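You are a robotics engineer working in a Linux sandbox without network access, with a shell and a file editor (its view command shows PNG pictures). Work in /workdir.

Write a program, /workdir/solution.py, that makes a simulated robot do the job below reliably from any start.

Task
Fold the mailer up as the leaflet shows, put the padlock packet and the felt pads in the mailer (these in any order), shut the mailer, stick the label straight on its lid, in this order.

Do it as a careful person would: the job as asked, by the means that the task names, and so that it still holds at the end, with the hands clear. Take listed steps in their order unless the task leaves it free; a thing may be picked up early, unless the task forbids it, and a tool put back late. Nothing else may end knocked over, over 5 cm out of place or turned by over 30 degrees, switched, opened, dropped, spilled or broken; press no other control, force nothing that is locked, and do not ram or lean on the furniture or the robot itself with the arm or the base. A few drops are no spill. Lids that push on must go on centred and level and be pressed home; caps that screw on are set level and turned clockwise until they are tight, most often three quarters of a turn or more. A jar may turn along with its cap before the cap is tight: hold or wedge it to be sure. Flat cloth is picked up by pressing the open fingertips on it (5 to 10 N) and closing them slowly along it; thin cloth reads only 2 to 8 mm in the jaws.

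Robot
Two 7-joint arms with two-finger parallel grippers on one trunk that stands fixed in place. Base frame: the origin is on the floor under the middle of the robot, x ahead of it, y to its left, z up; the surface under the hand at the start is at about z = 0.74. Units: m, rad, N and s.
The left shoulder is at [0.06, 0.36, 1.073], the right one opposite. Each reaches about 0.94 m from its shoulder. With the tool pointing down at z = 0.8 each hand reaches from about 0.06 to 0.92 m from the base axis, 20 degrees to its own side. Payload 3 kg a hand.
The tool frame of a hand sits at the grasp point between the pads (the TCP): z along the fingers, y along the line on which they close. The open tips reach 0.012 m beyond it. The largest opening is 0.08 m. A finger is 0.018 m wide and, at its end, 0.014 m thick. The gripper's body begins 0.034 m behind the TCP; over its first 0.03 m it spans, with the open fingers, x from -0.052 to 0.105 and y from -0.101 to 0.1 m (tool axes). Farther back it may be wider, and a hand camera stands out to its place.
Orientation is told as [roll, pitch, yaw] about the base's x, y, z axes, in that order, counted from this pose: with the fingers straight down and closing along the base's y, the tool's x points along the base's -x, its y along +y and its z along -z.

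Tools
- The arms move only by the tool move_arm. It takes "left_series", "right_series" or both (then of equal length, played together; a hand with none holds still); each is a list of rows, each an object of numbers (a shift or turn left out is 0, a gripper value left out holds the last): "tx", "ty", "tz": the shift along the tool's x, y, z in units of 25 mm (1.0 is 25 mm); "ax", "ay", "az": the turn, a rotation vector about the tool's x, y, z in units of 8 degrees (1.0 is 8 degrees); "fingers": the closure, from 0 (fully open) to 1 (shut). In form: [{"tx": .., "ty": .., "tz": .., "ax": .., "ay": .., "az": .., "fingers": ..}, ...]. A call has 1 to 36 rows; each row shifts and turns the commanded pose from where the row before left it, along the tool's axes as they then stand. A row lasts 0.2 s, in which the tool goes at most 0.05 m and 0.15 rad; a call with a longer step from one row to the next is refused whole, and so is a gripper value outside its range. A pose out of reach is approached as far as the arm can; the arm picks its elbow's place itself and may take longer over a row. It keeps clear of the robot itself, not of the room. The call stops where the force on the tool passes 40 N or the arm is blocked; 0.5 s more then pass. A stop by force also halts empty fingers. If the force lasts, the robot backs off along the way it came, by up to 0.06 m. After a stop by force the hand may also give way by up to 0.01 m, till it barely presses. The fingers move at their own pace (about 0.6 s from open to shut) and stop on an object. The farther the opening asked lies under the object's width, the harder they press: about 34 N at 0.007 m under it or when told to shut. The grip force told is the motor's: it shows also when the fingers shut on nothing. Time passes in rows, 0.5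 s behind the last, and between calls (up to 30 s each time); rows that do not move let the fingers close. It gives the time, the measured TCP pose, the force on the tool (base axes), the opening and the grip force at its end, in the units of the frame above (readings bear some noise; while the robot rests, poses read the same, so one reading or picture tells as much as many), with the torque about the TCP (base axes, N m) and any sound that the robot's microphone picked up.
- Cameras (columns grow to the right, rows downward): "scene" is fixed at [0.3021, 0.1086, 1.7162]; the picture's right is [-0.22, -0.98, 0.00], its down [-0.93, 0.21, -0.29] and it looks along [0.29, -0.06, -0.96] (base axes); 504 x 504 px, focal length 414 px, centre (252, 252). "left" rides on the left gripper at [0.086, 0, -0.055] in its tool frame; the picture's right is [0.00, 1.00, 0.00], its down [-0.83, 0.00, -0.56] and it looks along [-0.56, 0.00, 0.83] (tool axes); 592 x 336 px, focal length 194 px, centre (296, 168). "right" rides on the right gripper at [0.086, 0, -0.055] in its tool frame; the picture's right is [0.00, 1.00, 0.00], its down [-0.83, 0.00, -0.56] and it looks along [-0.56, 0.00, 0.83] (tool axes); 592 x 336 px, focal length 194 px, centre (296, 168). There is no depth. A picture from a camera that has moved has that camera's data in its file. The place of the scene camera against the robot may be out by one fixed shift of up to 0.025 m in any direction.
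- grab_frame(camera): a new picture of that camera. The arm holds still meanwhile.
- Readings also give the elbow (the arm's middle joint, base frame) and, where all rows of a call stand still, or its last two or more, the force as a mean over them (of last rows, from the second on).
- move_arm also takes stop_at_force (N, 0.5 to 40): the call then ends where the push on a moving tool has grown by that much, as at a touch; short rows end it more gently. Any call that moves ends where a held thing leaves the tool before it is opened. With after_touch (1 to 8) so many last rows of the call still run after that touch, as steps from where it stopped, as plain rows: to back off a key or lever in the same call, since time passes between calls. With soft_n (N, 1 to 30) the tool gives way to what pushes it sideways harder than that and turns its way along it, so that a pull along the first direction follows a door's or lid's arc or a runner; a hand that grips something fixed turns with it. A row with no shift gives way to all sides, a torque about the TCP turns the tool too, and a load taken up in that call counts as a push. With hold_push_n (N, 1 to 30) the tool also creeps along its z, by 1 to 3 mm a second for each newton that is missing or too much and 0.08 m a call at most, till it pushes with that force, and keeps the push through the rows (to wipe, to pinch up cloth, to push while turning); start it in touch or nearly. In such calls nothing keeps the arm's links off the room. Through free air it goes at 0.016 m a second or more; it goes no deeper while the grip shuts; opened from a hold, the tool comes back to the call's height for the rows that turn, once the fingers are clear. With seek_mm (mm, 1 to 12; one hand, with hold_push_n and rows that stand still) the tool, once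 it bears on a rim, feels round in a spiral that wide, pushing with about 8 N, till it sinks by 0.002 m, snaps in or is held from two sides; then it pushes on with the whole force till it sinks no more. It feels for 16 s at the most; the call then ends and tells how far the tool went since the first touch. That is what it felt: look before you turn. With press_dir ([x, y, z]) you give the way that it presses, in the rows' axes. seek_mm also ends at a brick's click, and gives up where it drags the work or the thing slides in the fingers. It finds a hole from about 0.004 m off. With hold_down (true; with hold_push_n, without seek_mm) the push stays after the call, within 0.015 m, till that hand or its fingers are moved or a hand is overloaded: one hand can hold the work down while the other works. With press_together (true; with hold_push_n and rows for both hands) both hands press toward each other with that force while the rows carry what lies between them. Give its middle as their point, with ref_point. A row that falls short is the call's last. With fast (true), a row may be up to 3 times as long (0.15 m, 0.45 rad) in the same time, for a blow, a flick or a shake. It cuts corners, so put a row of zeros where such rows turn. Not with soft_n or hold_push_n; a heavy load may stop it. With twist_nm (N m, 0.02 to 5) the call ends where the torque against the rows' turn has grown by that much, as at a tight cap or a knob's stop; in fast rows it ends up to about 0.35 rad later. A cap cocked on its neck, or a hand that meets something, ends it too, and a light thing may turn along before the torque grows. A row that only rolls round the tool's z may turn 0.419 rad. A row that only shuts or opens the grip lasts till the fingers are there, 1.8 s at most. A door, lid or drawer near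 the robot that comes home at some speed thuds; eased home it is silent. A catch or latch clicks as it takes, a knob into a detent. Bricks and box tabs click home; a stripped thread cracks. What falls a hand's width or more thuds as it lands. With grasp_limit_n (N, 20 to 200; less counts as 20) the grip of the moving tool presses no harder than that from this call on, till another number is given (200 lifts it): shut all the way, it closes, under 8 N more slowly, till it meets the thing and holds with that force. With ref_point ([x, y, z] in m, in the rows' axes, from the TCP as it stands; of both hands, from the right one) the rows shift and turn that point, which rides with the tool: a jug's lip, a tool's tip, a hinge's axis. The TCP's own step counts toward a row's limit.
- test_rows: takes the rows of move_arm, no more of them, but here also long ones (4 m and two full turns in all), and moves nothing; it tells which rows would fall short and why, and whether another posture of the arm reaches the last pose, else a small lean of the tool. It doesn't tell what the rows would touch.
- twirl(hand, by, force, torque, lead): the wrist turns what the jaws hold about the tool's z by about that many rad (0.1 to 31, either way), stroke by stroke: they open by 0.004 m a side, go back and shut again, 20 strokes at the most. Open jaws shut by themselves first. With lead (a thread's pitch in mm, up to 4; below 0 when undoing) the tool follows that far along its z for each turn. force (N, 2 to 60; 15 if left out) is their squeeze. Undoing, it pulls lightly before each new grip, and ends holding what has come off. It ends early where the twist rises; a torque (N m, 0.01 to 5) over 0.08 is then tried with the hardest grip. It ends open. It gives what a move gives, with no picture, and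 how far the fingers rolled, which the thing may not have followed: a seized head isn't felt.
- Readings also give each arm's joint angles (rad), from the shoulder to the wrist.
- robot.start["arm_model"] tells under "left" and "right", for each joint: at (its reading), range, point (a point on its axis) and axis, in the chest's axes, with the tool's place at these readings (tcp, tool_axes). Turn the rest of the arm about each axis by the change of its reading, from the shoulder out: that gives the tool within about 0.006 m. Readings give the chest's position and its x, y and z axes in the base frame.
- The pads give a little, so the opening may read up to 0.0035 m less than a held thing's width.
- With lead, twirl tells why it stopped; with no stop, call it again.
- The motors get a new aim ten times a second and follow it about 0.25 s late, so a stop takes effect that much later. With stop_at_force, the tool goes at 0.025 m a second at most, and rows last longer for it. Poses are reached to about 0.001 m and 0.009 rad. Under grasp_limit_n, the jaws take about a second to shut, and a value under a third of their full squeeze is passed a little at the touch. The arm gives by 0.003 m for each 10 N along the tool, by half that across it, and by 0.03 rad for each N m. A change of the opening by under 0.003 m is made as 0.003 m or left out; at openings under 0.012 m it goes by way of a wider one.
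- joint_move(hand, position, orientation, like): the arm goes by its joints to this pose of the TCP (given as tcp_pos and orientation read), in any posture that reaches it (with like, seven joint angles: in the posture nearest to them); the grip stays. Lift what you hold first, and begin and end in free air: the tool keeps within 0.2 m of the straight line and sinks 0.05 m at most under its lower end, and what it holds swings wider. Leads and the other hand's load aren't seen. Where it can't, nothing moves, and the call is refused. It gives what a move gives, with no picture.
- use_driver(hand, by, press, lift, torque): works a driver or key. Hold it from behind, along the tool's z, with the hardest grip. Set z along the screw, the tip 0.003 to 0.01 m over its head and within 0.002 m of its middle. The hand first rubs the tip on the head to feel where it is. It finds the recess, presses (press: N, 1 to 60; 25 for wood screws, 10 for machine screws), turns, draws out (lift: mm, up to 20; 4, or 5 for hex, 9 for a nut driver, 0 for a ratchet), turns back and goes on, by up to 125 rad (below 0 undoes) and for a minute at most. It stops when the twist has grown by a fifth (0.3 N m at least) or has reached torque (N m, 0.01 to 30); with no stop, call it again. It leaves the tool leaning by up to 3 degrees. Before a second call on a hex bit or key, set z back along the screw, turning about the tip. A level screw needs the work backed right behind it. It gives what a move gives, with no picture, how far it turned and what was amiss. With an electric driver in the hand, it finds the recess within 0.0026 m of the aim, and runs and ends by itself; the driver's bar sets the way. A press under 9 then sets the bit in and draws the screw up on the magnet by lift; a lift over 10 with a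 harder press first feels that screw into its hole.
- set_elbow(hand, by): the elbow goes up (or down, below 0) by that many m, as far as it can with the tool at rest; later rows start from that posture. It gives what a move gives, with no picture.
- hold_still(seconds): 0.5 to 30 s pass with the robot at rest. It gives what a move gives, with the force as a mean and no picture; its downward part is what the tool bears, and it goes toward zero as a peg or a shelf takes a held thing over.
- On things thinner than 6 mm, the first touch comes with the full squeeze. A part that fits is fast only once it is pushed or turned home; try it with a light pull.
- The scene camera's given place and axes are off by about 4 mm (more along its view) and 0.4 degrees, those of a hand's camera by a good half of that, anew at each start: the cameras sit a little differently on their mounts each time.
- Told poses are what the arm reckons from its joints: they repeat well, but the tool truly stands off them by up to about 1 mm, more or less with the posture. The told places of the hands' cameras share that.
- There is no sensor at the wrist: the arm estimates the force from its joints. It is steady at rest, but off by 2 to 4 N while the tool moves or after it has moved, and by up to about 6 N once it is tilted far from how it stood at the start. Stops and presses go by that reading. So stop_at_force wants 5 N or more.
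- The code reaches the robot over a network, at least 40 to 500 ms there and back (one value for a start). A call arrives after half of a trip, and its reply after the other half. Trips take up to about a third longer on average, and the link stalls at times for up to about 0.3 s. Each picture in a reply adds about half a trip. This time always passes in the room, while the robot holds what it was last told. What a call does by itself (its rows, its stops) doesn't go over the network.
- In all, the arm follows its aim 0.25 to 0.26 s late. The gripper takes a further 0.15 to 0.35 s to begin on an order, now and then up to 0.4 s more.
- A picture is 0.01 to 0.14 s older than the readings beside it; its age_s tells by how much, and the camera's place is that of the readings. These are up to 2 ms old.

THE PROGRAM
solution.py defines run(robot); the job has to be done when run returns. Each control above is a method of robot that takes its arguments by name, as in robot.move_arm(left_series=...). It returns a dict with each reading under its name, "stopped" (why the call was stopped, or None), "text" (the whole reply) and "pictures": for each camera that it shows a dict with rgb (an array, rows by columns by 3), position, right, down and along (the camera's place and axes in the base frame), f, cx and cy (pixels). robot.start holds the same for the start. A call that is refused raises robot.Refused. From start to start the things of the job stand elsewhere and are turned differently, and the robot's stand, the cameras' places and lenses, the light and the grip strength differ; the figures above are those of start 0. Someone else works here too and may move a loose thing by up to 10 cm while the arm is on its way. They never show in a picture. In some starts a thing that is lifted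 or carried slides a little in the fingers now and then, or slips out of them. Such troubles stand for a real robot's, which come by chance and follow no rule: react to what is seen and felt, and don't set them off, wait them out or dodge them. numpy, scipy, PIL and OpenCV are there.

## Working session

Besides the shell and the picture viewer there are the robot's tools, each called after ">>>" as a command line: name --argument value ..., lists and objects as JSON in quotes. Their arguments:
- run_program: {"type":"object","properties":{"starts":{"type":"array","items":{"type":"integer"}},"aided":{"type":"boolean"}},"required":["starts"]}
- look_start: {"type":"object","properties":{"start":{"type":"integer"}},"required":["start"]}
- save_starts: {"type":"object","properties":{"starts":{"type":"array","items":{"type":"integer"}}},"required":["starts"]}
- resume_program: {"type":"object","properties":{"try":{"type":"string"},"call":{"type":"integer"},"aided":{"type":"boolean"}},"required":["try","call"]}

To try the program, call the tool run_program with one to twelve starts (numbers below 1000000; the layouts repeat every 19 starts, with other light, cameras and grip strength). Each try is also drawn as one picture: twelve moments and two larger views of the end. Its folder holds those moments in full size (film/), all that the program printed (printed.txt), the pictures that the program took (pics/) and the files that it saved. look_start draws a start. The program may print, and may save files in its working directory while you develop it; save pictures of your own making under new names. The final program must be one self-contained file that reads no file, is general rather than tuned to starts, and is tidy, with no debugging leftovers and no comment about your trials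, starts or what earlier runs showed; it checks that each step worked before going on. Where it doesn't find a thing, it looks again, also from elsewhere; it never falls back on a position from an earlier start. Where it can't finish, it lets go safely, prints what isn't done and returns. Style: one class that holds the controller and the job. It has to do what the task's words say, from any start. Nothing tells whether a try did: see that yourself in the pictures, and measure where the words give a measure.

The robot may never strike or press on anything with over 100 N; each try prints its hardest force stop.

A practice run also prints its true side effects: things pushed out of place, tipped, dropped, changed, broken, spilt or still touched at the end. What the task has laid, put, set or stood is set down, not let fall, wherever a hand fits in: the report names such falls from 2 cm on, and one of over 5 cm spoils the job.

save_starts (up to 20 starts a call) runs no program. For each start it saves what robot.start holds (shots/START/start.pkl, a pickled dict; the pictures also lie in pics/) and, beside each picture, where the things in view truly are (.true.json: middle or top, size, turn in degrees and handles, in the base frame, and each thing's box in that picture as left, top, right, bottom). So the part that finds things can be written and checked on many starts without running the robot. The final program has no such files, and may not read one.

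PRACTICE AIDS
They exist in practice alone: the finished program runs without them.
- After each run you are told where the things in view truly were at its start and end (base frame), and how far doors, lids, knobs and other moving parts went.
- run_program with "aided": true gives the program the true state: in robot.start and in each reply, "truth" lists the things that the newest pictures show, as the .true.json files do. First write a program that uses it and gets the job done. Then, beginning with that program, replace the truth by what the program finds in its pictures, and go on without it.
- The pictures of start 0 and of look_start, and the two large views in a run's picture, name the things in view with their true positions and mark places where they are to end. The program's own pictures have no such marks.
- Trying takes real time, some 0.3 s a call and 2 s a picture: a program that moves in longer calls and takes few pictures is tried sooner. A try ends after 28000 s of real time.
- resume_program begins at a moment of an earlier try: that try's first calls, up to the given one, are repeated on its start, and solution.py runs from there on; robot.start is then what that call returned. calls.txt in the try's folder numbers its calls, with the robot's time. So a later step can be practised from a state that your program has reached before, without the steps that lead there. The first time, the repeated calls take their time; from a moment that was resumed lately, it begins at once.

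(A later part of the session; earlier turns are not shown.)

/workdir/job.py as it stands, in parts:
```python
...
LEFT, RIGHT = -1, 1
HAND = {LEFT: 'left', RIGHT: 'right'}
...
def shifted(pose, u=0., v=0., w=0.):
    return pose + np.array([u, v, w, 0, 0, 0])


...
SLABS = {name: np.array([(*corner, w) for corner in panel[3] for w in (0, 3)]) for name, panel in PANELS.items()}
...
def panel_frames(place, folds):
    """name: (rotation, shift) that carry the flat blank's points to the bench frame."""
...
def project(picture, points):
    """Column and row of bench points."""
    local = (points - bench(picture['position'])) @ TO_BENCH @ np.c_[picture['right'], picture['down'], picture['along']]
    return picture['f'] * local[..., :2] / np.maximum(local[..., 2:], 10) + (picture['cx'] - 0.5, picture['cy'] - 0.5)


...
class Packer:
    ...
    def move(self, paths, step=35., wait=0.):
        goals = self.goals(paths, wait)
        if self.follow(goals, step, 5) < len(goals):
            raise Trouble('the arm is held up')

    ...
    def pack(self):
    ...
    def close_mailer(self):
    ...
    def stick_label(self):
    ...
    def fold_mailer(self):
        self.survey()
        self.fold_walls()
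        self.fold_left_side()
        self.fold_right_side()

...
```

>>> run_program --starts '[114,119,121,122,123,124,126,131]'

```text
start 114: the program ran to its end; ended at 274 s after 131 calls; force stops 0; side effects: none; picture: runs/056_start114/film.png
truly, at the start (base frame, m): mailer middle [0.5, 0.056, 0.741], turned -118.0 degrees; padlock packet middle [0.691, 0.295, 0.765], turned -19.0 degrees; mailer inside top [0.503, 0.054, 0.743], turned -118.0 degrees; felt pads middle [0.729, 0.387, 0.763], turned -28.0 degrees; address label middle [0.631, -0.257, 0.815], turned -68.0 degrees; label feeder middle [0.668, -0.242, 0.777], turned -68.0 degrees; mailer left front ear middle [0.477, 0.205, 0.741], turned to -0.0 degrees (shut 90.0, open 0.0); mailer left inner wall middle [0.593, 0.232, 0.741], turned to 0.0 degrees (shut 90.0, open 0.0); mailer left wall top middle [0.577, 0.202, 0.741], turned to 0.0 degrees (shut 90.0, open 0.0); mailer left outer wall middle [0.56, 0.171, 0.741], turned to -0.0 degrees (shut 90.0, open 0.0); mailer right lid wing middle [0.607, -0.126, 0.741], turned to 0.0 degrees (shut 90.0, open 0.0); mailer right back ear middle [0.522, -0.093, 0.741], turned to 0.0 degrees (shut 90.0, open 0.0); mailer front wall middle [0.42, 0.098, 0.741], turned to 0.0 degrees (shut 90.0, open 0.0); mailer tuck flap middle [0.734, -0.068, 0.741], turned to -0.0 degrees (shut 90.0, open 0.0); mailer lid middle [0.658, -0.028, 0.741], turned to -0.0 degrees (shut 90.0, open 0.0); order board middle [0.71, 0.341, 0.747], turned -23.0 degrees
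truly, at the end (base frame, m): mailer middle [0.45, -0.031, 0.741], turned -90.0 degrees; padlock packet middle [0.691, 0.295, 0.765], turned -19.0 degrees; mailer inside top [0.454, -0.031, 0.743], turned -90.0 degrees; felt pads middle [0.729, 0.387, 0.763], turned -28.0 degrees; address label middle [0.631, -0.257, 0.815], turned -68.0 degrees; mailer tuck flap middle [0.624, -0.031, 0.911], turned to -1.2 degrees (shut 90.0, open 0.0); mailer right lid wing middle [0.571, -0.141, 0.844], turned to 0.2 degrees (shut 90.0, open 0.0); mailer lid middle [0.571, -0.031, 0.844], turned to -12.3 degrees (shut 90.0, open 0.0); mailer left inner wall middle [0.45, 0.141, 0.81], turned to 1.3 degrees (shut 90.0, open 0.0); mailer left lid wing middle [0.572, 0.079, 0.844], turned to 0.0 degrees (shut 90.0, open 0.0); mailer left wall top middle [0.45, 0.117, 0.786], turned to 1.3 degrees (shut 90.0, open 0.0); mailer right back ear middle [0.522, -0.152, 0.769], turned to -0.9 degrees (shut 90.0, open 0.0); mailer back wall middle [0.522, -0.031, 0.77], turned to 64.4 degrees (shut 90.0, open 0.0); mailer left back ear middle [0.498, 0.067, 0.78], turned to 83.3 degrees (shut 90.0, open 0.0); mailer left outer wall middle [0.45, 0.091, 0.763], turned to 41.8 degrees (shut 90.0, open 0.0); mailer left front ear middle [0.417, 0.066, 0.772], turned to 86.4 degrees (shut 90.0, open 0.0)
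truly, parts that move: mailer left front ear turns from 90 (shut) to 0 (open) degrees: -0 at the start, -59.6 to 150.9 on the way, 86.4 at the end; mailer left inner wall turns from 90 (shut) to 0 (open) degrees: 0 at the start, 0 to 8.5 on the way, 1.3 at the end; mailer left wall top turns from 90 (shut) to 0 (open) degrees: 0 at the start, 0 to 9.4 on the way, 1.3 at the end; mailer left outer wall turns from 90 (shut) to 0 (open) degrees: -0 at the start, -0 to 84 on the way, 41.8 at the end; mailer right lid wing turns from 90 (shut) to 0 (open) degrees: 0 at the start, 0 to 0.2 on the way, 0.2 at the end; mailer right back ear turns from 90 (shut) to 0 (open) degrees: 0 at the start, -4.1 to 0.6 on the way, -0.9 at the end; mailer front wall turns from 90 (shut) to 0 (open) degrees: 0 at the start, 0 to 157 on the way, 89.8 at the end; mailer tuck flap turns from 90 (shut) to 0 (open) degrees: -0 at the start, -1.3 to 0.4 on the way, -1.2 at the end
Stopped: the tuck flap cannot be gripped. Not done: folding the mailer, packing it, shutting it, sticking the label on.

start 119: the program ran to its end; ended at 734 s after 300 calls; force stops 0; side effects: none; picture: runs/056_start119/film.png
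truly, at the start (base frame, m): mailer middle [0.364, -0.017, 0.741], turned -96.0 degrees; padlock packet middle [0.432, 0.334, 0.765], turned 16.0 degrees; mailer inside top [0.368, -0.017, 0.743], turned -96.0 degrees; felt pads middle [0.411, 0.431, 0.763], turned 7.0 degrees; address label middle [0.569, -0.284, 0.815], turned -114.0 degrees; mailer tuck flap middle [0.627, -0.047, 0.741], turned to -0.0 degrees (shut 90.0, open 0.0); mailer right lid wing middle [0.53, -0.147, 0.741], turned to 0.0 degrees (shut 90.0, open 0.0); mailer lid middle [0.542, -0.037, 0.741], turned to -0.0 degrees (shut 90.0, open 0.0); mailer leaflet middle [0.82, -0.001, 0.873], turned -87.0 degrees; label feeder middle [0.606, -0.3, 0.777], turned -114.0 degrees; order board middle [0.422, 0.383, 0.747], turned 12.0 degrees; mailer back wall middle [0.454, -0.027, 0.741], turned to -0.0 degrees (shut 90.0, open 0.0); mailer right back ear middle [0.439, -0.147, 0.741], turned to 0.0 degrees (shut 90.0, open 0.0); mailer left lid wing middle [0.555, 0.073, 0.741], turned to 0.0 degrees (shut 90.0, open 0.0); mailer left inner wall middle [0.386, 0.181, 0.741], turned to 0.0 degrees (shut 90.0, open 0.0); mailer left wall top middle [0.382, 0.147, 0.741], turned to 0.0 degrees (shut 90.0, open 0.0)
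truly, at the end (base frame, m): address label middle [0.447, -0.022, 0.804], turned -91.0 degrees; mailer lid middle [0.448, -0.001, 0.802], turned to 91.5 degrees (shut 90.0, open 0.0); mailer right wall top middle [0.447, -0.096, 0.804], turned to 92.6 degrees (shut 90.0, open 0.0); mailer back wall middle [0.506, -0.001, 0.773], turned to 90.8 degrees (shut 90.0, open 0.0); mailer right lid wing middle [0.448, -0.088, 0.779], turned to 89.0 degrees (shut 90.0, open 0.0); mailer right inner wall middle [0.447, -0.092, 0.773], turned to 86.7 degrees (shut 90.0, open 0.0); mailer right outer wall middle [0.447, -0.099, 0.773], turned to 89.6 degrees (shut 90.0, open 0.0); mailer left wall top middle [0.448, 0.094, 0.804], turned to 91.4 degrees (shut 90.0, open 0.0); mailer tuck flap middle [0.391, -0.001, 0.772], turned to 88.1 degrees (shut 90.0, open 0.0); mailer front wall middle [0.388, -0.001, 0.773], turned to 89.4 degrees (shut 90.0, open 0.0); mailer right front ear middle [0.414, -0.096, 0.772], turned to 89.5 degrees (shut 90.0, open 0.0); mailer left lid wing middle [0.449, 0.087, 0.779], turned to 89.0 degrees (shut 90.0, open 0.0); mailer left inner wall middle [0.448, 0.091, 0.773], turned to 88.0 degrees (shut 90.0, open 0.0); mailer left outer wall middle [0.448, 0.098, 0.773], turned to 89.6 degrees (shut 90.0, open 0.0); mailer left front ear middle [0.415, 0.094, 0.772], turned to 89.5 degrees (shut 90.0, open 0.0); order board middle [0.422, 0.383, 0.747], turned 12.0 degrees
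truly, parts that move: mailer tuck flap turns from 90 (shut) to 0 (open) degrees: -0 at the start, -1.3 to 115.6 on the way, 88.1 at the end; mailer right lid wing turns from 90 (shut) to 0 (open) degrees: 0 at the start, 0 to 152.8 on the way, 89 at the end; mailer lid turns from 90 (shut) to 0 (open) degrees: -0 at the start, -91.5 to 91.5 on the way, 91.5 at the end; mailer back wall turns from 90 (shut) to 0 (open) degrees: -0 at the start, -0 to 138.6 on the way, 90.8 at the end; mailer right back ear turns from 90 (shut) to 0 (open) degrees: 0 at the start, -7.7 to 158.2 on the way, 89.5 at the end; mailer left lid wing turns from 90 (shut) to 0 (open) degrees: 0 at the start, 0 to 154.5 on the way, 89 at the end; mailer left inner wall turns from 90 (shut) to 0 (open) degrees: 0 at the start, 0 to 110.3 on the way, 88 at the end; mailer left wall top turns from 90 (shut) to 0 (open) degrees: 0 at the start, 0 to 99.2 on the way, 91.4 at the end
The mailer is folded, packed, shut and labelled.

start 121: the program ran to its end; ended at 681 s after 301 calls; force stops 0; side effects: none; picture: runs/056_start121/film.png
truly, at the start (base frame, m): mailer middle [0.493, -0.064, 0.741], turned -111.0 degrees; padlock packet middle [0.606, 0.304, 0.765], turned -102.0 degrees; mailer inside top [0.497, -0.066, 0.743], turned -111.0 degrees; felt pads middle [0.702, 0.277, 0.763], turned -111.0 degrees; address label middle [0.627, -0.361, 0.815], turned -122.0 degrees; mailer right back ear middle [0.532, -0.209, 0.741], turned to 0.0 degrees (shut 90.0, open 0.0); mailer right outer wall middle [0.446, -0.185, 0.741], turned to -0.0 degrees (shut 90.0, open 0.0); mailer back wall middle [0.578, -0.097, 0.741], turned to -0.0 degrees (shut 90.0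, open 0.0); mailer right wall top middle [0.433, -0.218, 0.741], turned to 0.0 degrees (shut 90.0, open 0.0); mailer right lid wing middle [0.621, -0.232, 0.741], turned to 0.0 degrees (shut 90.0, open 0.0); mailer right inner wall middle [0.421, -0.25, 0.741], turned to 0.0 degrees (shut 90.0, open 0.0); mailer lid middle [0.66, -0.129, 0.741], turned to -0.0 degrees (shut 90.0, open 0.0); mailer right front ear middle [0.366, -0.145, 0.741], turned to -0.0 degrees (shut 90.0, open 0.0); mailer front wall middle [0.409, -0.032, 0.741], turned to 0.0 degrees (shut 90.0, open 0.0); mailer left back ear middle [0.62, 0.017, 0.741], turned to 0.0 degrees (shut 90.0, open 0.0); mailer tuck flap middle [0.74, -0.16, 0.741], turned to -0.0 degrees (shut 90.0, open 0.0)
truly, at the end (base frame, m): address label middle [0.449, -0.045, 0.804], turned -89.0 degrees; mailer lid middle [0.45, -0.024, 0.802], turned to 91.5 degrees (shut 90.0, open 0.0); mailer right wall top middle [0.451, -0.119, 0.804], turned to 92.9 degrees (shut 90.0, open 0.0); mailer back wall middle [0.508, -0.023, 0.773], turned to 90.8 degrees (shut 90.0, open 0.0); mailer right lid wing middle [0.452, -0.111, 0.779], turned to 89.0 degrees (shut 90.0, open 0.0); mailer right inner wall middle [0.451, -0.115, 0.773], turned to 86.4 degrees (shut 90.0, open 0.0); mailer left wall top middle [0.449, 0.071, 0.804], turned to 91.6 degrees (shut 90.0, open 0.0); mailer right outer wall middle [0.451, -0.122, 0.773], turned to 89.6 degrees (shut 90.0, open 0.0); mailer tuck flap middle [0.393, -0.024, 0.772], turned to 88.1 degrees (shut 90.0, open 0.0); mailer front wall middle [0.39, -0.025, 0.773], turned to 89.5 degrees (shut 90.0, open 0.0); mailer right front ear middle [0.418, -0.119, 0.772], turned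 to 89.5 degrees (shut 90.0, open 0.0); mailer left lid wing middle [0.45, 0.064, 0.779], turned to 89.0 degrees (shut 90.0, open 0.0); mailer left inner wall middle [0.449, 0.068, 0.773], turned to 87.8 degrees (shut 90.0, open 0.0); mailer left outer wall middle [0.449, 0.075, 0.773], turned to 89.6 degrees (shut 90.0, open 0.0); mailer left front ear middle [0.416, 0.071, 0.772], turned to 89.5 degrees (shut 90.0, open 0.0); order board middle [0.654, 0.29, 0.747], turned -106.0 degrees
truly, parts that move: mailer right back ear turns from 90 (shut) to 0 (open) degrees: 0 at the start, -6.9 to 159.5 on the way, 89.5 at the end; mailer right outer wall turns from 90 (shut) to 0 (open) degrees: -0 at the start, -0 to 90.4 on the way, 89.6 at the end; mailer back wall turns from 90 (shut) to 0 (open) degrees: -0 at the start, -0 to 138.2 on the way, 90.8 at the end; mailer right wall top turns from 90 (shut) to 0 (open) degrees: 0 at the start, 0 to 99 on the way, 92.9 at the end; mailer right lid wing turns from 90 (shut) to 0 (open) degrees: 0 at the start, 0 to 152.6 on the way, 89 at the end; mailer right inner wall turns from 90 (shut) to 0 (open) degrees: 0 at the start, 0 to 110.9 on the way, 86.4 at the end; mailer lid turns from 90 (shut) to 0 (open) degrees: -0 at the start, -90.3 to 91.5 on the way, 91.5 at the end; mailer right front ear turns from 90 (shut) to 0 (open) degrees: -0 at the start, -60 to 153.9 on the way, 89.5 at the end
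The mailer is folded, packed, shut and labelled.

start 122: the program ran to its end; ended at 698 s after 304 calls; force stops 1, the hardest at 40 N; side effects: none; picture: runs/056_start122/film.png
truly, at the start (base frame, m): mailer middle [0.366, -0.046, 0.741], turned -103.0 degrees; padlock packet middle [0.405, 0.326, 0.765], turned -123.0 degrees; mailer inside top [0.37, -0.047, 0.743], turned -103.0 degrees; felt pads middle [0.485, 0.266, 0.763], turned -132.0 degrees; address label middle [0.494, -0.343, 0.815], turned -94.0 degrees; label feeder middle [0.534, -0.346, 0.777], turned -94.0 degrees; mailer right lid wing middle [0.516, -0.195, 0.741], turned to 0.0 degrees (shut 90.0, open 0.0); mailer tuck flap middle [0.624, -0.107, 0.741], turned to -0.0 degrees (shut 90.0, open 0.0); mailer lid middle [0.541, -0.088, 0.741], turned to -0.0 degrees (shut 90.0, open 0.0); mailer leaflet middle [0.774, -0.025, 0.873], turned -101.0 degrees; mailer right back ear middle [0.425, -0.185, 0.741], turned to 0.0 degrees (shut 90.0, open 0.0); mailer back wall middle [0.454, -0.067, 0.741], turned to -0.0 degrees (shut 90.0, open 0.0); order board middle [0.445, 0.296, 0.747], turned -127.0 degrees; mailer left lid wing middle [0.567, 0.02, 0.741], turned to 0.0 degrees (shut 90.0, open 0.0); mailer right outer wall middle [0.336, -0.173, 0.741], turned to -0.0 degrees (shut 90.0, open 0.0); mailer right wall top middle [0.328, -0.206, 0.741], turned to 0.0 degrees (shut 90.0, open 0.0)
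truly, at the end (base frame, m): mailer middle [0.405, -0.071, 0.741], turned -90.0 degrees; address label middle [0.406, -0.091, 0.804], turned -89.0 degrees; mailer lid middle [0.406, -0.071, 0.802], turned to 91.5 degrees (shut 90.0, open 0.0); mailer right wall top middle [0.406, -0.166, 0.804], turned to 93.1 degrees (shut 90.0, open 0.0); mailer back wall middle [0.464, -0.07, 0.773], turned to 90.8 degrees (shut 90.0, open 0.0); mailer right lid wing middle [0.407, -0.158, 0.779], turned to 89.0 degrees (shut 90.0, open 0.0); mailer right inner wall middle [0.406, -0.162, 0.773], turned to 86.3 degrees (shut 90.0, open 0.0); mailer left wall top middle [0.404, 0.025, 0.804], turned to 91.6 degrees (shut 90.0, open 0.0); mailer tuck flap middle [0.349, -0.071, 0.772], turned to 88.1 degrees (shut 90.0, open 0.0); mailer right outer wall middle [0.406, -0.169, 0.773], turned to 89.6 degrees (shut 90.0, open 0.0); mailer front wall middle [0.346, -0.071, 0.773], turned to 89.3 degrees (shut 90.0, open 0.0); mailer right front ear middle [0.373, -0.166, 0.772], turned to 89.5 degrees (shut 90.0, open 0.0); mailer left lid wing middle [0.405, 0.017, 0.779], turned to 89.0 degrees (shut 90.0, open 0.0); mailer left inner wall middle [0.404, 0.021, 0.773], turned to 87.7 degrees (shut 90.0, open 0.0); mailer left outer wall middle [0.404, 0.028, 0.773], turned to 89.6 degrees (shut 90.0, open 0.0); mailer left front ear middle [0.371, 0.024, 0.772], turned to 89.5 degrees (shut 90.0, open 0.0)
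truly, parts that move: mailer right lid wing turns from 90 (shut) to 0 (open) degrees: 0 at the start, 0 to 152 on the way, 89 at the end; mailer tuck flap turns from 90 (shut) to 0 (open) degrees: -0 at the start, -1.4 to 114 on the way, 88.1 at the end; mailer lid turns from 90 (shut) to 0 (open) degrees: -0 at the start, -86.5 to 91.5 on the way, 91.5 at the end; mailer right back ear turns from 90 (shut) to 0 (open) degrees: 0 at the start, -7.6 to 159.6 on the way, 89.5 at the end; mailer back wall turns from 90 (shut) to 0 (open) degrees: -0 at the start, -0 to 138.5 on the way, 90.8 at the end; mailer left lid wing turns from 90 (shut) to 0 (open) degrees: 0 at the start, 0 to 153.8 on the way, 89 at the end; mailer right outer wall turns from 90 (shut) to 0 (open) degrees: -0 at the start, -0 to 90.4 on the way, 89.6 at the end; mailer right wall top turns from 90 (shut) to 0 (open) degrees: 0 at the start, 0 to 98.7 on the way, 93.1 at the end
The mailer is folded, packed, shut and labelled.

start 123: the program ran to its end; ended at 758 s after 300 calls; force stops 0; side effects: none; picture: runs/056_start123/film.png
truly, at the start (base frame, m): mailer middle [0.476, -0.07, 0.741], turned -58.0 degrees; padlock packet middle [0.472, 0.295, 0.765], turned -158.0 degrees; mailer inside top [0.479, -0.068, 0.743], turned -58.0 degrees; felt pads middle [0.502, 0.2, 0.763], turned -167.0 degrees; address label middle [0.54, -0.449, 0.815], turned -75.0 degrees; order board middle [0.487, 0.247, 0.747], turned -162.0 degrees; mailer left lid wing middle [0.569, 0.119, 0.741], turned to 0.0 degrees (shut 90.0, open 0.0); mailer right inner wall middle [0.582, -0.239, 0.741], turned to 0.0 degrees (shut 90.0, open 0.0); mailer left back ear middle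 [0.486, 0.08, 0.741], turned to 0.0 degrees (shut 90.0, open 0.0); mailer right wall top middle [0.564, -0.21, 0.741], turned to 0.0 degrees (shut 90.0, open 0.0); mailer right outer wall middle [0.545, -0.18, 0.741], turned to -0.0 degrees (shut 90.0, open 0.0); label feeder middle [0.579, -0.438, 0.777], turned -75.0 degrees; mailer right front ear middle [0.465, -0.22, 0.741], turned to -0.0 degrees (shut 90.0, open 0.0); mailer tuck flap middle [0.7, 0.071, 0.741], turned to -0.0 degrees (shut 90.0, open 0.0); mailer right back ear middle [0.616, -0.125, 0.741], turned to 0.0 degrees (shut 90.0, open 0.0); mailer lid middle [0.628, 0.026, 0.741], turned to -0.0 degrees (shut 90.0, open 0.0)
truly, at the end (base frame, m): address label middle [0.446, -0.137, 0.804], turned -90.0 degrees; mailer lid middle [0.446, -0.116, 0.802], turned to 91.5 degrees (shut 90.0, open 0.0); mailer right wall top middle [0.446, -0.211, 0.804], turned to 93.4 degrees (shut 90.0, open 0.0); mailer back wall middle [0.504, -0.116, 0.773], turned to 90.8 degrees (shut 90.0, open 0.0); mailer right lid wing middle [0.447, -0.204, 0.779], turned to 89.0 degrees (shut 90.0, open 0.0); mailer right inner wall middle [0.446, -0.208, 0.773], turned to 86.0 degrees (shut 90.0, open 0.0); mailer left wall top middle [0.445, -0.021, 0.804], turned to 91.7 degrees (shut 90.0, open 0.0); mailer right outer wall middle [0.446, -0.215, 0.773], turned to 89.6 degrees (shut 90.0, open 0.0); mailer tuck flap middle [0.39, -0.116, 0.772], turned to 88.1 degrees (shut 90.0, open 0.0); mailer front wall middle [0.387, -0.117, 0.773], turned to 89.5 degrees (shut 90.0, open 0.0); mailer right front ear middle [0.413, -0.212, 0.772], turned to 89.5 degrees (shut 90.0, open 0.0); mailer left lid wing middle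 [0.446, -0.029, 0.779], turned to 89.0 degrees (shut 90.0, open 0.0); mailer left inner wall middle [0.445, -0.025, 0.773], turned to 87.7 degrees (shut 90.0, open 0.0); mailer left outer wall middle [0.445, -0.018, 0.773], turned to 89.6 degrees (shut 90.0, open 0.0); mailer left front ear middle [0.412, -0.021, 0.772], turned to 89.5 degrees (shut 90.0, open 0.0); order board middle [0.487, 0.247, 0.747], turned -162.0 degrees
truly, parts that move: mailer left lid wing turns from 90 (shut) to 0 (open) degrees: 0 at the start, 0 to 153.9 on the way, 89 at the end; mailer right inner wall turns from 90 (shut) to 0 (open) degrees: 0 at the start, 0 to 107.5 on the way, 86 at the end; mailer left back ear turns from 90 (shut) to 0 (open) degrees: 0 at the start, -5.9 to 147.4 on the way, 89.5 at the end; mailer right wall top turns from 90 (shut) to 0 (open) degrees: 0 at the start, 0 to 99.1 on the way, 93.4 at the end; mailer right outer wall turns from 90 (shut) to 0 (open) degrees: -0 at the start, -0 to 90.4 on the way, 89.6 at the end; mailer right front ear turns from 90 (shut) to 0 (open) degrees: -0 at the start, -58.9 to 147.9 on the way, 89.5 at the end; mailer tuck flap turns from 90 (shut) to 0 (open) degrees: -0 at the start, -1.3 to 114.3 on the way, 88.1 at the end; mailer right back ear turns from 90 (shut) to 0 (open) degrees: 0 at the start, -5.9 to 160.2 on the way, 89.5 at the end
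The mailer is folded, packed, shut and labelled.

start 124: the program ran to its end; ended at 665 s after 306 calls; force stops 1, the hardest at 40 N; side effects: none; picture: runs/056_start124/film.png
truly, at the start (base frame, m): mailer middle [0.436, 0.003, 0.741], turned -72.0 degrees; padlock packet middle [0.646, 0.384, 0.765], turned -38.0 degrees; mailer inside top [0.44, 0.005, 0.743], turned -72.0 degrees; felt pads middle [0.712, 0.459, 0.763], turned -47.0 degrees; address label middle [0.589, -0.303, 0.815], turned -112.0 degrees; mailer left lid wing middle [0.574, 0.163, 0.741], turned to 0.0 degrees (shut 90.0, open 0.0); mailer left back ear middle [0.484, 0.146, 0.741], turned to 0.0 degrees (shut 90.0, open 0.0); mailer left inner wall middle [0.375, 0.193, 0.741], turned to 0.0 degrees (shut 90.0, open 0.0); mailer left wall top middle [0.386, 0.16, 0.741], turned to 0.0 degrees (shut 90.0, open 0.0); mailer left outer wall middle [0.396, 0.127, 0.741], turned to -0.0 degrees (shut 90.0, open 0.0); label feeder middle [0.626, -0.318, 0.777], turned -112.0 degrees; mailer right lid wing middle [0.641, -0.047, 0.741], turned to 0.0 degrees (shut 90.0, open 0.0); mailer right back ear middle [0.558, -0.085, 0.741], turned to 0.0 degrees (shut 90.0, open 0.0); order board middle [0.679, 0.422, 0.747], turned -42.0 degrees; mailer leaflet middle [0.888, 0.003, 0.873], turned -99.0 degrees; mailer lid middle [0.607, 0.058, 0.741], turned to -0.0 degrees (shut 90.0, open 0.0)
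truly, at the end (base frame, m): address label middle [0.453, -0.016, 0.804], turned -91.0 degrees; mailer lid middle [0.451, 0.001, 0.802], turned to 91.5 degrees (shut 90.0, open 0.0); mailer right wall top middle [0.45, -0.094, 0.804], turned to 93.3 degrees (shut 90.0, open 0.0); mailer back wall middle [0.509, 0.001, 0.773], turned to 90.8 degrees (shut 90.0, open 0.0); mailer right lid wing middle [0.451, -0.086, 0.779], turned to 89.0 degrees (shut 90.0, open 0.0); mailer right inner wall middle [0.45, -0.09, 0.773], turned to 86.0 degrees (shut 90.0, open 0.0); mailer right outer wall middle [0.45, -0.097, 0.773], turned to 89.6 degrees (shut 90.0, open 0.0); mailer left wall top middle [0.451, 0.096, 0.804], turned to 91.8 degrees (shut 90.0, open 0.0); mailer tuck flap middle [0.394, 0.002, 0.772], turned to 88.1 degrees (shut 90.0, open 0.0); mailer front wall middle [0.391, 0.002, 0.773], turned to 89.3 degrees (shut 90.0, open 0.0); mailer right front ear middle [0.417, -0.094, 0.772], turned to 89.5 degrees (shut 90.0, open 0.0); mailer left lid wing middle [0.452, 0.089, 0.779], turned to 89.0 degrees (shut 90.0, open 0.0); mailer left inner wall middle [0.451, 0.093, 0.773], turned to 87.5 degrees (shut 90.0, open 0.0); mailer left outer wall middle [0.451, 0.1, 0.773], turned to 89.6 degrees (shut 90.0, open 0.0); mailer left front ear middle [0.418, 0.097, 0.772], turned to 89.5 degrees (shut 90.0, open 0.0); label feeder middle [0.626, -0.318, 0.777], turned -112.0 degrees
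truly, parts that move: mailer left lid wing turns from 90 (shut) to 0 (open) degrees: 0 at the start, 0 to 153.6 on the way, 89 at the end; mailer left back ear turns from 90 (shut) to 0 (open) degrees: 0 at the start, -7.3 to 147 on the way, 89.5 at the end; mailer left inner wall turns from 90 (shut) to 0 (open) degrees: 0 at the start, 0 to 104.6 on the way, 87.5 at the end; mailer left wall top turns from 90 (shut) to 0 (open) degrees: 0 at the start, 0 to 99.2 on the way, 91.8 at the end; mailer left outer wall turns from 90 (shut) to 0 (open) degrees: -0 at the start, -0 to 90.4 on the way, 89.6 at the end; mailer right lid wing turns from 90 (shut) to 0 (open) degrees: 0 at the start, 0 to 151.9 on the way, 89 at the end; mailer right back ear turns from 90 (shut) to 0 (open) degrees: 0 at the start, -7.3 to 160.1 on the way, 89.5 at the end; mailer lid turns from 90 (shut) to 0 (open) degrees: -0 at the start, -89.7 to 91.5 on the way, 91.5 at the end
The mailer is folded, packed, shut and labelled.

start 126: the program ran to its end; ended at 727 s after 299 calls; force stops 0; side effects: none; picture: runs/056_start126/film.png
truly, at the start (base frame, m): mailer middle [0.459, -0.032, 0.741], turned -75.0 degrees; padlock packet middle [0.526, 0.414, 0.765], turned -158.0 degrees; mailer inside top [0.463, -0.031, 0.743], turned -75.0 degrees; felt pads middle [0.557, 0.319, 0.763], turned -167.0 degrees; address label middle [0.538, -0.323, 0.815], turned -119.0 degrees; mailer right lid wing middle [0.662, -0.091, 0.741], turned to 0.0 degrees (shut 90.0, open 0.0); mailer right back ear middle [0.577, -0.125, 0.741], turned to 0.0 degrees (shut 90.0, open 0.0); mailer right wall top middle [0.502, -0.191, 0.741], turned to 0.0 degrees (shut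 90.0, open 0.0); mailer right outer wall middle [0.493, -0.158, 0.741], turned to -0.0 degrees (shut 90.0, open 0.0); mailer right inner wall middle [0.512, -0.224, 0.741], turned to 0.0 degrees (shut 90.0, open 0.0); order board middle [0.542, 0.366, 0.747], turned -162.0 degrees; label feeder middle [0.573, -0.342, 0.777], turned -119.0 degrees; mailer lid middle [0.632, 0.015, 0.741], turned to -0.0 degrees (shut 90.0, open 0.0); mailer back wall middle [0.546, -0.008, 0.741], turned to -0.0 degrees (shut 90.0, open 0.0); mailer tuck flap middle [0.714, 0.038, 0.741], turned to -0.0 degrees (shut 90.0, open 0.0); mailer right front ear middle [0.405, -0.173, 0.741], turned to -0.0 degrees (shut 90.0, open 0.0)
truly, at the end (base frame, m): address label middle [0.456, -0.019, 0.804], turned -89.0 degrees; mailer lid middle [0.455, 0.001, 0.802], turned to 91.5 degrees (shut 90.0, open 0.0); mailer right wall top middle [0.456, -0.094, 0.804], turned to 93.2 degrees (shut 90.0, open 0.0); mailer back wall middle [0.513, 0.002, 0.773], turned to 90.8 degrees (shut 90.0, open 0.0); mailer right lid wing middle [0.456, -0.086, 0.779], turned to 89.4 degrees (shut 90.0, open 0.0); mailer right inner wall middle [0.456, -0.09, 0.773], turned to 86.2 degrees (shut 90.0, open 0.0); mailer left wall top middle [0.453, 0.097, 0.804], turned to 91.3 degrees (shut 90.0, open 0.0); mailer tuck flap middle [0.398, 0.001, 0.772], turned to 88.1 degrees (shut 90.0, open 0.0); mailer right outer wall middle [0.456, -0.097, 0.773], turned to 89.6 degrees (shut 90.0, open 0.0); mailer front wall middle [0.395, 0.001, 0.773], turned to 89.4 degrees (shut 90.0, open 0.0); mailer right front ear middle [0.423, -0.094, 0.772], turned to 89.5 degrees (shut 90.0, open 0.0); mailer left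 lid wing middle [0.455, 0.089, 0.779], turned to 89.0 degrees (shut 90.0, open 0.0); mailer left inner wall middle [0.454, 0.093, 0.773], turned to 88.0 degrees (shut 90.0, open 0.0); mailer left outer wall middle [0.453, 0.1, 0.773], turned to 89.6 degrees (shut 90.0, open 0.0); mailer left front ear middle [0.42, 0.096, 0.772], turned to 89.5 degrees (shut 90.0, open 0.0); order board middle [0.542, 0.366, 0.747], turned -162.0 degrees
truly, parts that move: mailer right lid wing turns from 90 (shut) to 0 (open) degrees: 0 at the start, 0 to 158 on the way, 89.4 at the end; mailer right back ear turns from 90 (shut) to 0 (open) degrees: 0 at the start, -6.9 to 160.2 on the way, 89.5 at the end; mailer right wall top turns from 90 (shut) to 0 (open) degrees: 0 at the start, -0.1 to 99.1 on the way, 93.2 at the end; mailer right outer wall turns from 90 (shut) to 0 (open) degrees: -0 at the start, -0 to 90.4 on the way, 89.6 at the end; mailer right inner wall turns from 90 (shut) to 0 (open) degrees: 0 at the start, 0 to 110 on the way, 86.2 at the end; mailer lid turns from 90 (shut) to 0 (open) degrees: -0 at the start, -90.2 to 91.5 on the way, 91.5 at the end; mailer back wall turns from 90 (shut) to 0 (open) degrees: -0 at the start, -0 to 138.2 on the way, 90.8 at the end; mailer tuck flap turns from 90 (shut) to 0 (open) degrees: -0 at the start, -1.3 to 113.3 on the way, 88.1 at the end
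The mailer is folded, packed, shut and labelled.

start 131: the program ran to its end; ended at 621 s after 282 calls; force stops 8, the hardest at 63 N; side effects: none; picture: runs/056_start131/film.png
truly, at the start (base frame, m): mailer middle [0.463, 0.022, 0.741], turned -99.0 degrees; padlock packet middle [0.749, 0.363, 0.765], turned 82.0 degrees; mailer inside top [0.467, 0.021, 0.743], turned -99.0 degrees; felt pads middle [0.651, 0.384, 0.763], turned 73.0 degrees; address label middle [0.656, -0.293, 0.815], turned -62.0 degrees; mailer right lid wing middle [0.624, -0.115, 0.741], turned to 0.0 degrees (shut 90.0, open 0.0); mailer right back ear middle [0.533, -0.111, 0.741], turned to 0.0 degrees (shut 90.0, open 0.0); mailer lid middle [0.641, -0.005, 0.741], turned to -0.0 degrees (shut 90.0, open 0.0); mailer back wall middle [0.553, 0.008, 0.741], turned to -0.0 degrees (shut 90.0, open 0.0); label feeder middle [0.692, -0.274, 0.777], turned -62.0 degrees; mailer right outer wall middle [0.443, -0.106, 0.741], turned to -0.0 degrees (shut 90.0, open 0.0); mailer right wall top middle [0.438, -0.141, 0.741], turned to 0.0 degrees (shut 90.0, open 0.0); mailer right inner wall middle [0.433, -0.175, 0.741], turned to 0.0 degrees (shut 90.0, open 0.0); mailer tuck flap middle [0.725, -0.018, 0.741], turned to -0.0 degrees (shut 90.0, open 0.0); order board middle [0.7, 0.373, 0.747], turned 78.0 degrees; mailer left inner wall middle [0.493, 0.219, 0.741], turned to 0.0 degrees (shut 90.0, open 0.0)
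truly, at the end (base frame, m): mailer middle [0.433, 0.002, 0.741], turned -90.0 degrees; padlock packet middle [0.431, -0.032, 0.754], turned 180.0 degrees; mailer inside top [0.437, 0.002, 0.743], turned -90.0 degrees; felt pads middle [0.427, 0.035, 0.752], turned 175.0 degrees; address label middle [0.656, -0.293, 0.815], turned -62.0 degrees; mailer tuck flap middle [0.388, 0.002, 0.884], turned to 62.2 degrees (shut 90.0, open 0.0); mailer lid middle [0.453, 0.003, 0.848], turned to 41.0 degrees (shut 90.0, open 0.0); mailer left lid wing middle [0.435, 0.09, 0.833], turned to 87.6 degrees (shut 90.0, open 0.0); mailer right lid wing middle [0.436, -0.086, 0.833], turned to 87.5 degrees (shut 90.0, open 0.0); mailer left wall top middle [0.432, 0.098, 0.805], turned to 90.1 degrees (shut 90.0, open 0.0); mailer right wall top middle [0.433, -0.093, 0.804], turned to 92.2 degrees (shut 90.0, open 0.0); mailer front wall middle [0.374, 0.002, 0.773], turned to 90.2 degrees (shut 90.0, open 0.0); mailer left outer wall middle [0.432, 0.101, 0.773], turned to 89.6 degrees (shut 90.0, open 0.0); mailer right inner wall middle [0.433, -0.089, 0.773], turned to 87.2 degrees (shut 90.0, open 0.0); mailer back wall middle [0.491, 0.003, 0.773], turned to 90.3 degrees (shut 90.0, open 0.0); mailer right outer wall middle [0.433, -0.096, 0.773], turned to 89.6 degrees (shut 90.0, open 0.0)
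truly, parts that move: mailer right lid wing turns from 90 (shut) to 0 (open) degrees: 0 at the start, 0 to 151.6 on the way, 87.5 at the end; mailer right back ear turns from 90 (shut) to 0 (open) degrees: 0 at the start, -8 to 161.7 on the way, 89.5 at the end; mailer lid turns from 90 (shut) to 0 (open) degrees: -0 at the start, -89.3 to 71.2 on the way, 41 at the end; mailer back wall turns from 90 (shut) to 0 (open) degrees: -0 at the start, -0 to 138.7 on the way, 90.3 at the end; mailer right outer wall turns from 90 (shut) to 0 (open) degrees: -0 at the start, -0 to 90.4 on the way, 89.6 at the end; mailer right wall top turns from 90 (shut) to 0 (open) degrees: 0 at the start, -0.1 to 99.1 on the way, 92.2 at the end; mailer right inner wall turns from 90 (shut) to 0 (open) degrees: 0 at the start, 0 to 110.6 on the way, 87.2 at the end; mailer tuck flap turns from 90 (shut) to 0 (open) degrees: -0 at the start, -1.3 to 110.1 on the way, 62.2 at the end
Stopped: the arm is held up. Not done: shutting it, sticking the label on.
```

```bash
cd /workdir && ls runs/056_start114 runs/056_start114/pics | head -80 | tr '\n' ' '; echo; tail -32 runs/056_start114/calls.txt | cut -c1-260
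```

```text
runs/056_start114: calls.txt film film.png pics printed.txt solution.py  runs/056_start114/pics: 000_left.json 000_left.png 000_right.json 000_right.png 000_scene.json 000_scene.png 003_left.json 003_left.png 004_right.json 004_right.png 011_left.json 011_left.png 012_right.json 012_right.png 014_left.json 014_left.png 015_right.json 015_right.png 023_left.json 023_left.png 024_right.json 024_right.png 029_left.json 029_left.png 048_left.json 048_left.png 049_right.json 049_right.png 062_left.json 062_left.png 078_left.json 078_left.png 079_right.json 079_right.png 094_left.json 094_left.png 095_right.json 095_right.png 111_left.json 111_left.png 125_left.json 125_left.png 133_left.json 133_left.png 138_left.json 138_left.png 139_right.json 139_right.png 146_left.json 146_left.png 147_right.json 147_right.png 155_left.json 155_left.png 156_right.json 156_right.png 
100 222.7 s move_arm
101 226.4 s move_arm
102 228.4 s move_arm
103 230.3 s move_arm
104 230.4 s grab_frame
105 233.6 s move_arm
106 235.6 s move_arm
107 236.4 s move_arm
108 237.1 s move_arm
109 237.2 s grab_frame
110 237.3 s grab_frame
111 242.3 s move_arm
112 244.8 s move_arm
113 245.6 s move_arm
114 247.2 s joint_move
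115 248.1 s move_arm
116 248.2 s grab_frame
117 248.3 s grab_frame
118 253.1 s move_arm
119 255.5 s move_arm
120 256.2 s move_arm
121 257.0 s move_arm
122 258.9 s joint_move
123 259.9 s move_arm
124 259.9 s grab_frame
125 260.0 s grab_frame
126 265.0 s move_arm
127 267.4 s move_arm
128 269.5 s move_arm
129 270.7 s move_arm
130 272.4 s move_arm
131 274.0 s move_arm
```

View /workdir/runs/056_start114/film.png

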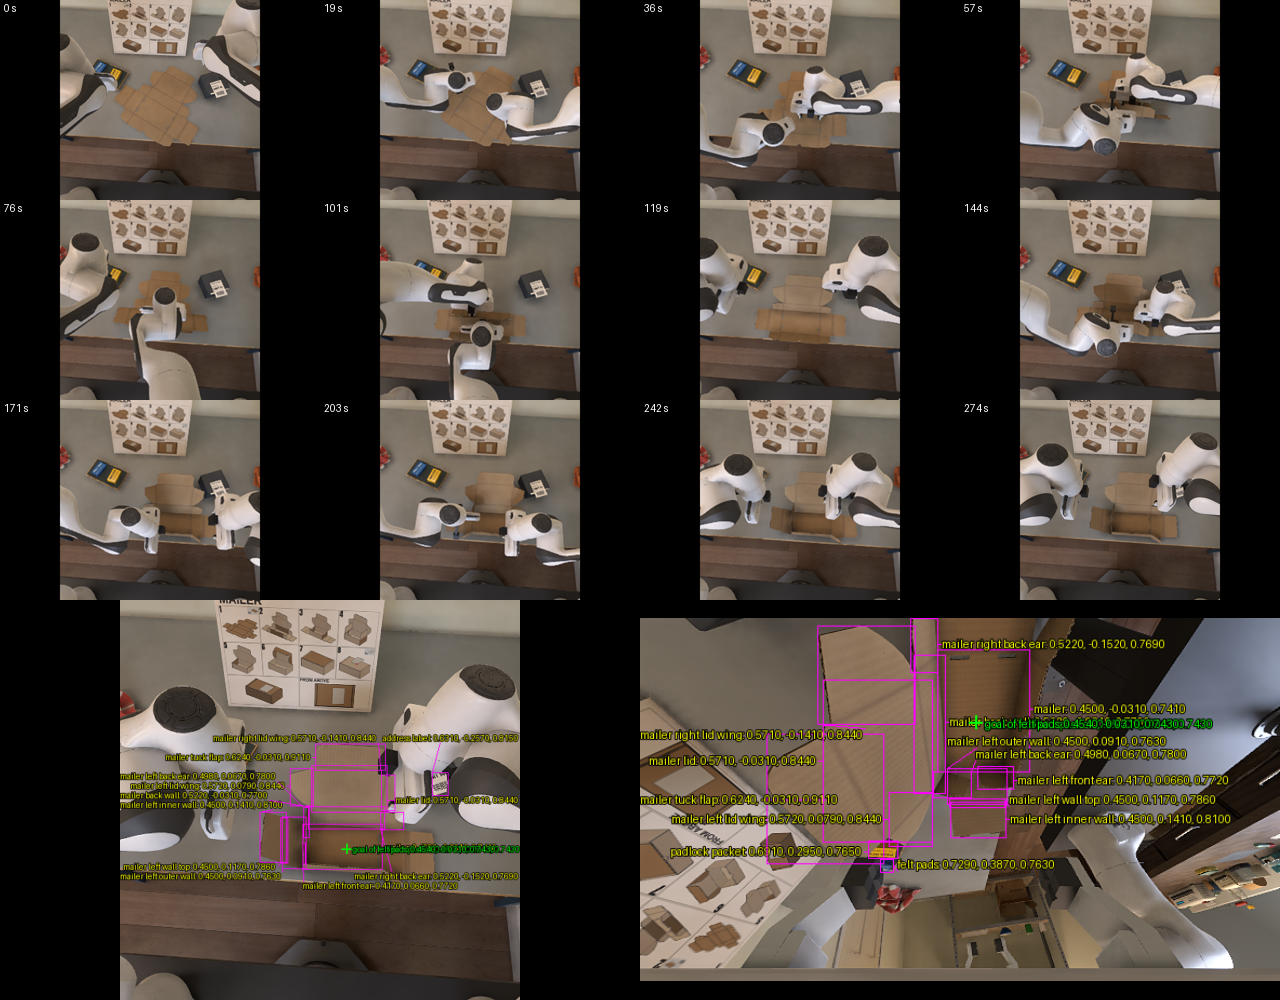

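```bash
cd /workdir && cat runs/056_start114/pics/138_left.json; cat > replay.py <<'EOF'
"""replay the pictures of an unaided run through the program: python3 replay.py RUN"""
import sys,glob,json,numpy as np,cv2,importlib.util
from PIL import Image
import job
from job import *
run='runs/'+sys.argv[1]
files=[f for f in sorted(glob.glob(run+'/pics/*.png')) if not f.split('/')[-1].startswith('000')]
def load(f):
    j=json.load(open(f[:-4]+'.json')); return {**{k:(np.array(v) if isinstance(v,list) else v) for k,v in j.items()},'rgb':np.array(Image.open(f).convert('RGB'))}
class R:
    class Refused(Exception): pass
    start={h+k:v for h in HAND.values() for k,v in (('_orientation',np.zeros(3)),('_tcp_pos',np.array([.5,0,1.05])))}
    def grab_frame(s,camera):
        if not files: raise SystemExit
        s.last=files.pop(0); assert camera in s.last,(camera,s.last); return {'pictures':{camera:load(s.last)}}
    def joint_move(s,**k): return s.start
class P(Packer):
    def play(s,goals,step,options):
        for g in goals:
            for h,(p,o) in g.items():
                s.told[h]=p
                if o is not None: s.op[h]=o
        s.clicked=True
        return len(goals)
    op={LEFT:80,RIGHT:80}
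    def holds_card(s,side): return s.op[side]==0 and not (FAIL and sys._getframe(1).f_code.co_name==FAIL)
    def gap(s,side): return 46.
    def bear(s,*a): return True
    def feel(s,side,depth,step=2): s.move({side:[shifted(s.aim[side],w=(39 if depth==66 else 26)-s.aim[side][2])]})
    def look(s,*a,**k):
        m=super().look(*a,**k); n=s.robot.last.split('/')[-1][:3]
        print(n,sys._getframe(1).f_code.co_name,sys._getframe(2).f_code.co_name,s.box.round(1),' '.join('%s:%.0f'%(k,s.folds[k]) for k in sorted(s.loose) if 'ear' not in k),flush=True)
        ims=[]
        for p in s.views:
            im=p['rgb'].copy()
            for name,(Rm,t) in panel_frames(s.box,s.folds).items():
                cv2.polylines(im,[np.int32(project(p,SLABS[name][::2]@Rm.T+t)*16)],True,(0,255,255),1,cv2.LINE_AA,4)
            ims.append(im)
        Image.fromarray(np.hstack(ims)).save('v/r%s.png'%n)
        import pickle; pickle.dump({k:v for k,v in s.__dict__.items() if k not in ('robot',)},open('v/r%s.pkl'%n,'wb'))
        return m
FAIL=sys.argv[2] if len(sys.argv)>2 else None
p=P(R()); p.fold_mailer(); p.pack(); p.close_mailer(); p.stick_label()
EOF
export OMP_NUM_THREADS=1 OPENBLAS_NUM_THREADS=1; timeout 500 python3 replay.py 056_start114 take_flap 2>&1 | tail -20
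```

```text
{"position": [0.471, 0.2797, 1.034], "right": [1.0, 0.0005, -0.001], "down": [0.0009, -0.8264, 0.563], "along": [-0.0005, -0.563, -0.8264], "f": 193.9, "cx": 296.0, "cy": 168.0, "age_s": 0.039}095 fold_walls fold_mailer [-26.3 461.   -2.3] back wall:100 front wall:93 lid:-15
111 raise_side fold_left_side [ 30.1 450.    0. ] back wall:100 front wall:93 lid:-15
125 seen raise_side [ 30.6 450.    0. ] back wall:100 front wall:93 lid:-15
133 seen raise_side [ 38.5 450.    0. ] back wall:100 front wall:93 left outer wall:46 lid:-15
139 look_from_aside take_flap [ 3.250e+01  4.515e+02 -1.000e-01] back wall:66 front wall:90 left outer wall:43 lid:-41
147 look_from_aside take_flap [ 33.1 370.9  24.7] back wall:62 front wall:90 left outer wall:43 lid:-39
156 look_from_aside take_flap [ 34.5 374.   26.5] back wall:64 front wall:90 left outer wall:43 lid:-41
Traceback (most recent call last):
  File "/workdir/replay.py", line 43, in <module>
    p=P(R()); p.fold_mailer(); p.pack(); p.close_mailer(); p.stick_label()
              ~~~~~~~~~~~~~^^
  File "/workdir/job.py", line 1217, in fold_mailer
    self.fold_left_side()
    ~~~~~~~~~~~~~~~~~~~^^
  File "/workdir/job.py", line 776, in fold_left_side
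    self.take_flap(RIGHT)
    ~~~~~~~~~~~~~~^^^^^^^
  File "/workdir/job.py", line 1057, in take_flap
    raise Trouble('the tuck flap cannot be gripped')
job.Trouble: the tuck flap cannot be gripped
```

```bash
cd /workdir && cat > t23.py <<'EOF'
import sys,pickle,numpy as np
from PIL import Image
rows=[]
for n in sys.argv[1:]:
    d=pickle.load(open('v/r%s.pkl'%n,'rb')); a=np.array(Image.open('v/r%s.png'%n))
    c=np.hstack([np.uint8(np.dstack([127+127*p['card']]*3)) for p in d['views']])
    print(n,'edge',d['edge'],{k:v.round(1) for k,v in d['mount'].items()})
    for x in (a,c): rows.append(np.pad(x,((0,0),(0,1184-x.shape[1]),(0,0))))
Image.fromarray(np.vstack(rows)).save('v/a.png')
EOF
python3 t23.py 095 139
```

```text
095 edge 360.0 {-1: array([ 0.6, -1.4,  0.9, -0. , -0.2,  0. ]), 1: array([-2.7,  0.4, -2.2,  0.1,  0.2, -0.1])}
139 edge 360.0 {-1: array([ 0.6, -1.4,  0.9, -0. , -0.2,  0. ]), 1: array([-2.7,  0.4, -2.2,  0.1,  0.2, -0.1])}
```

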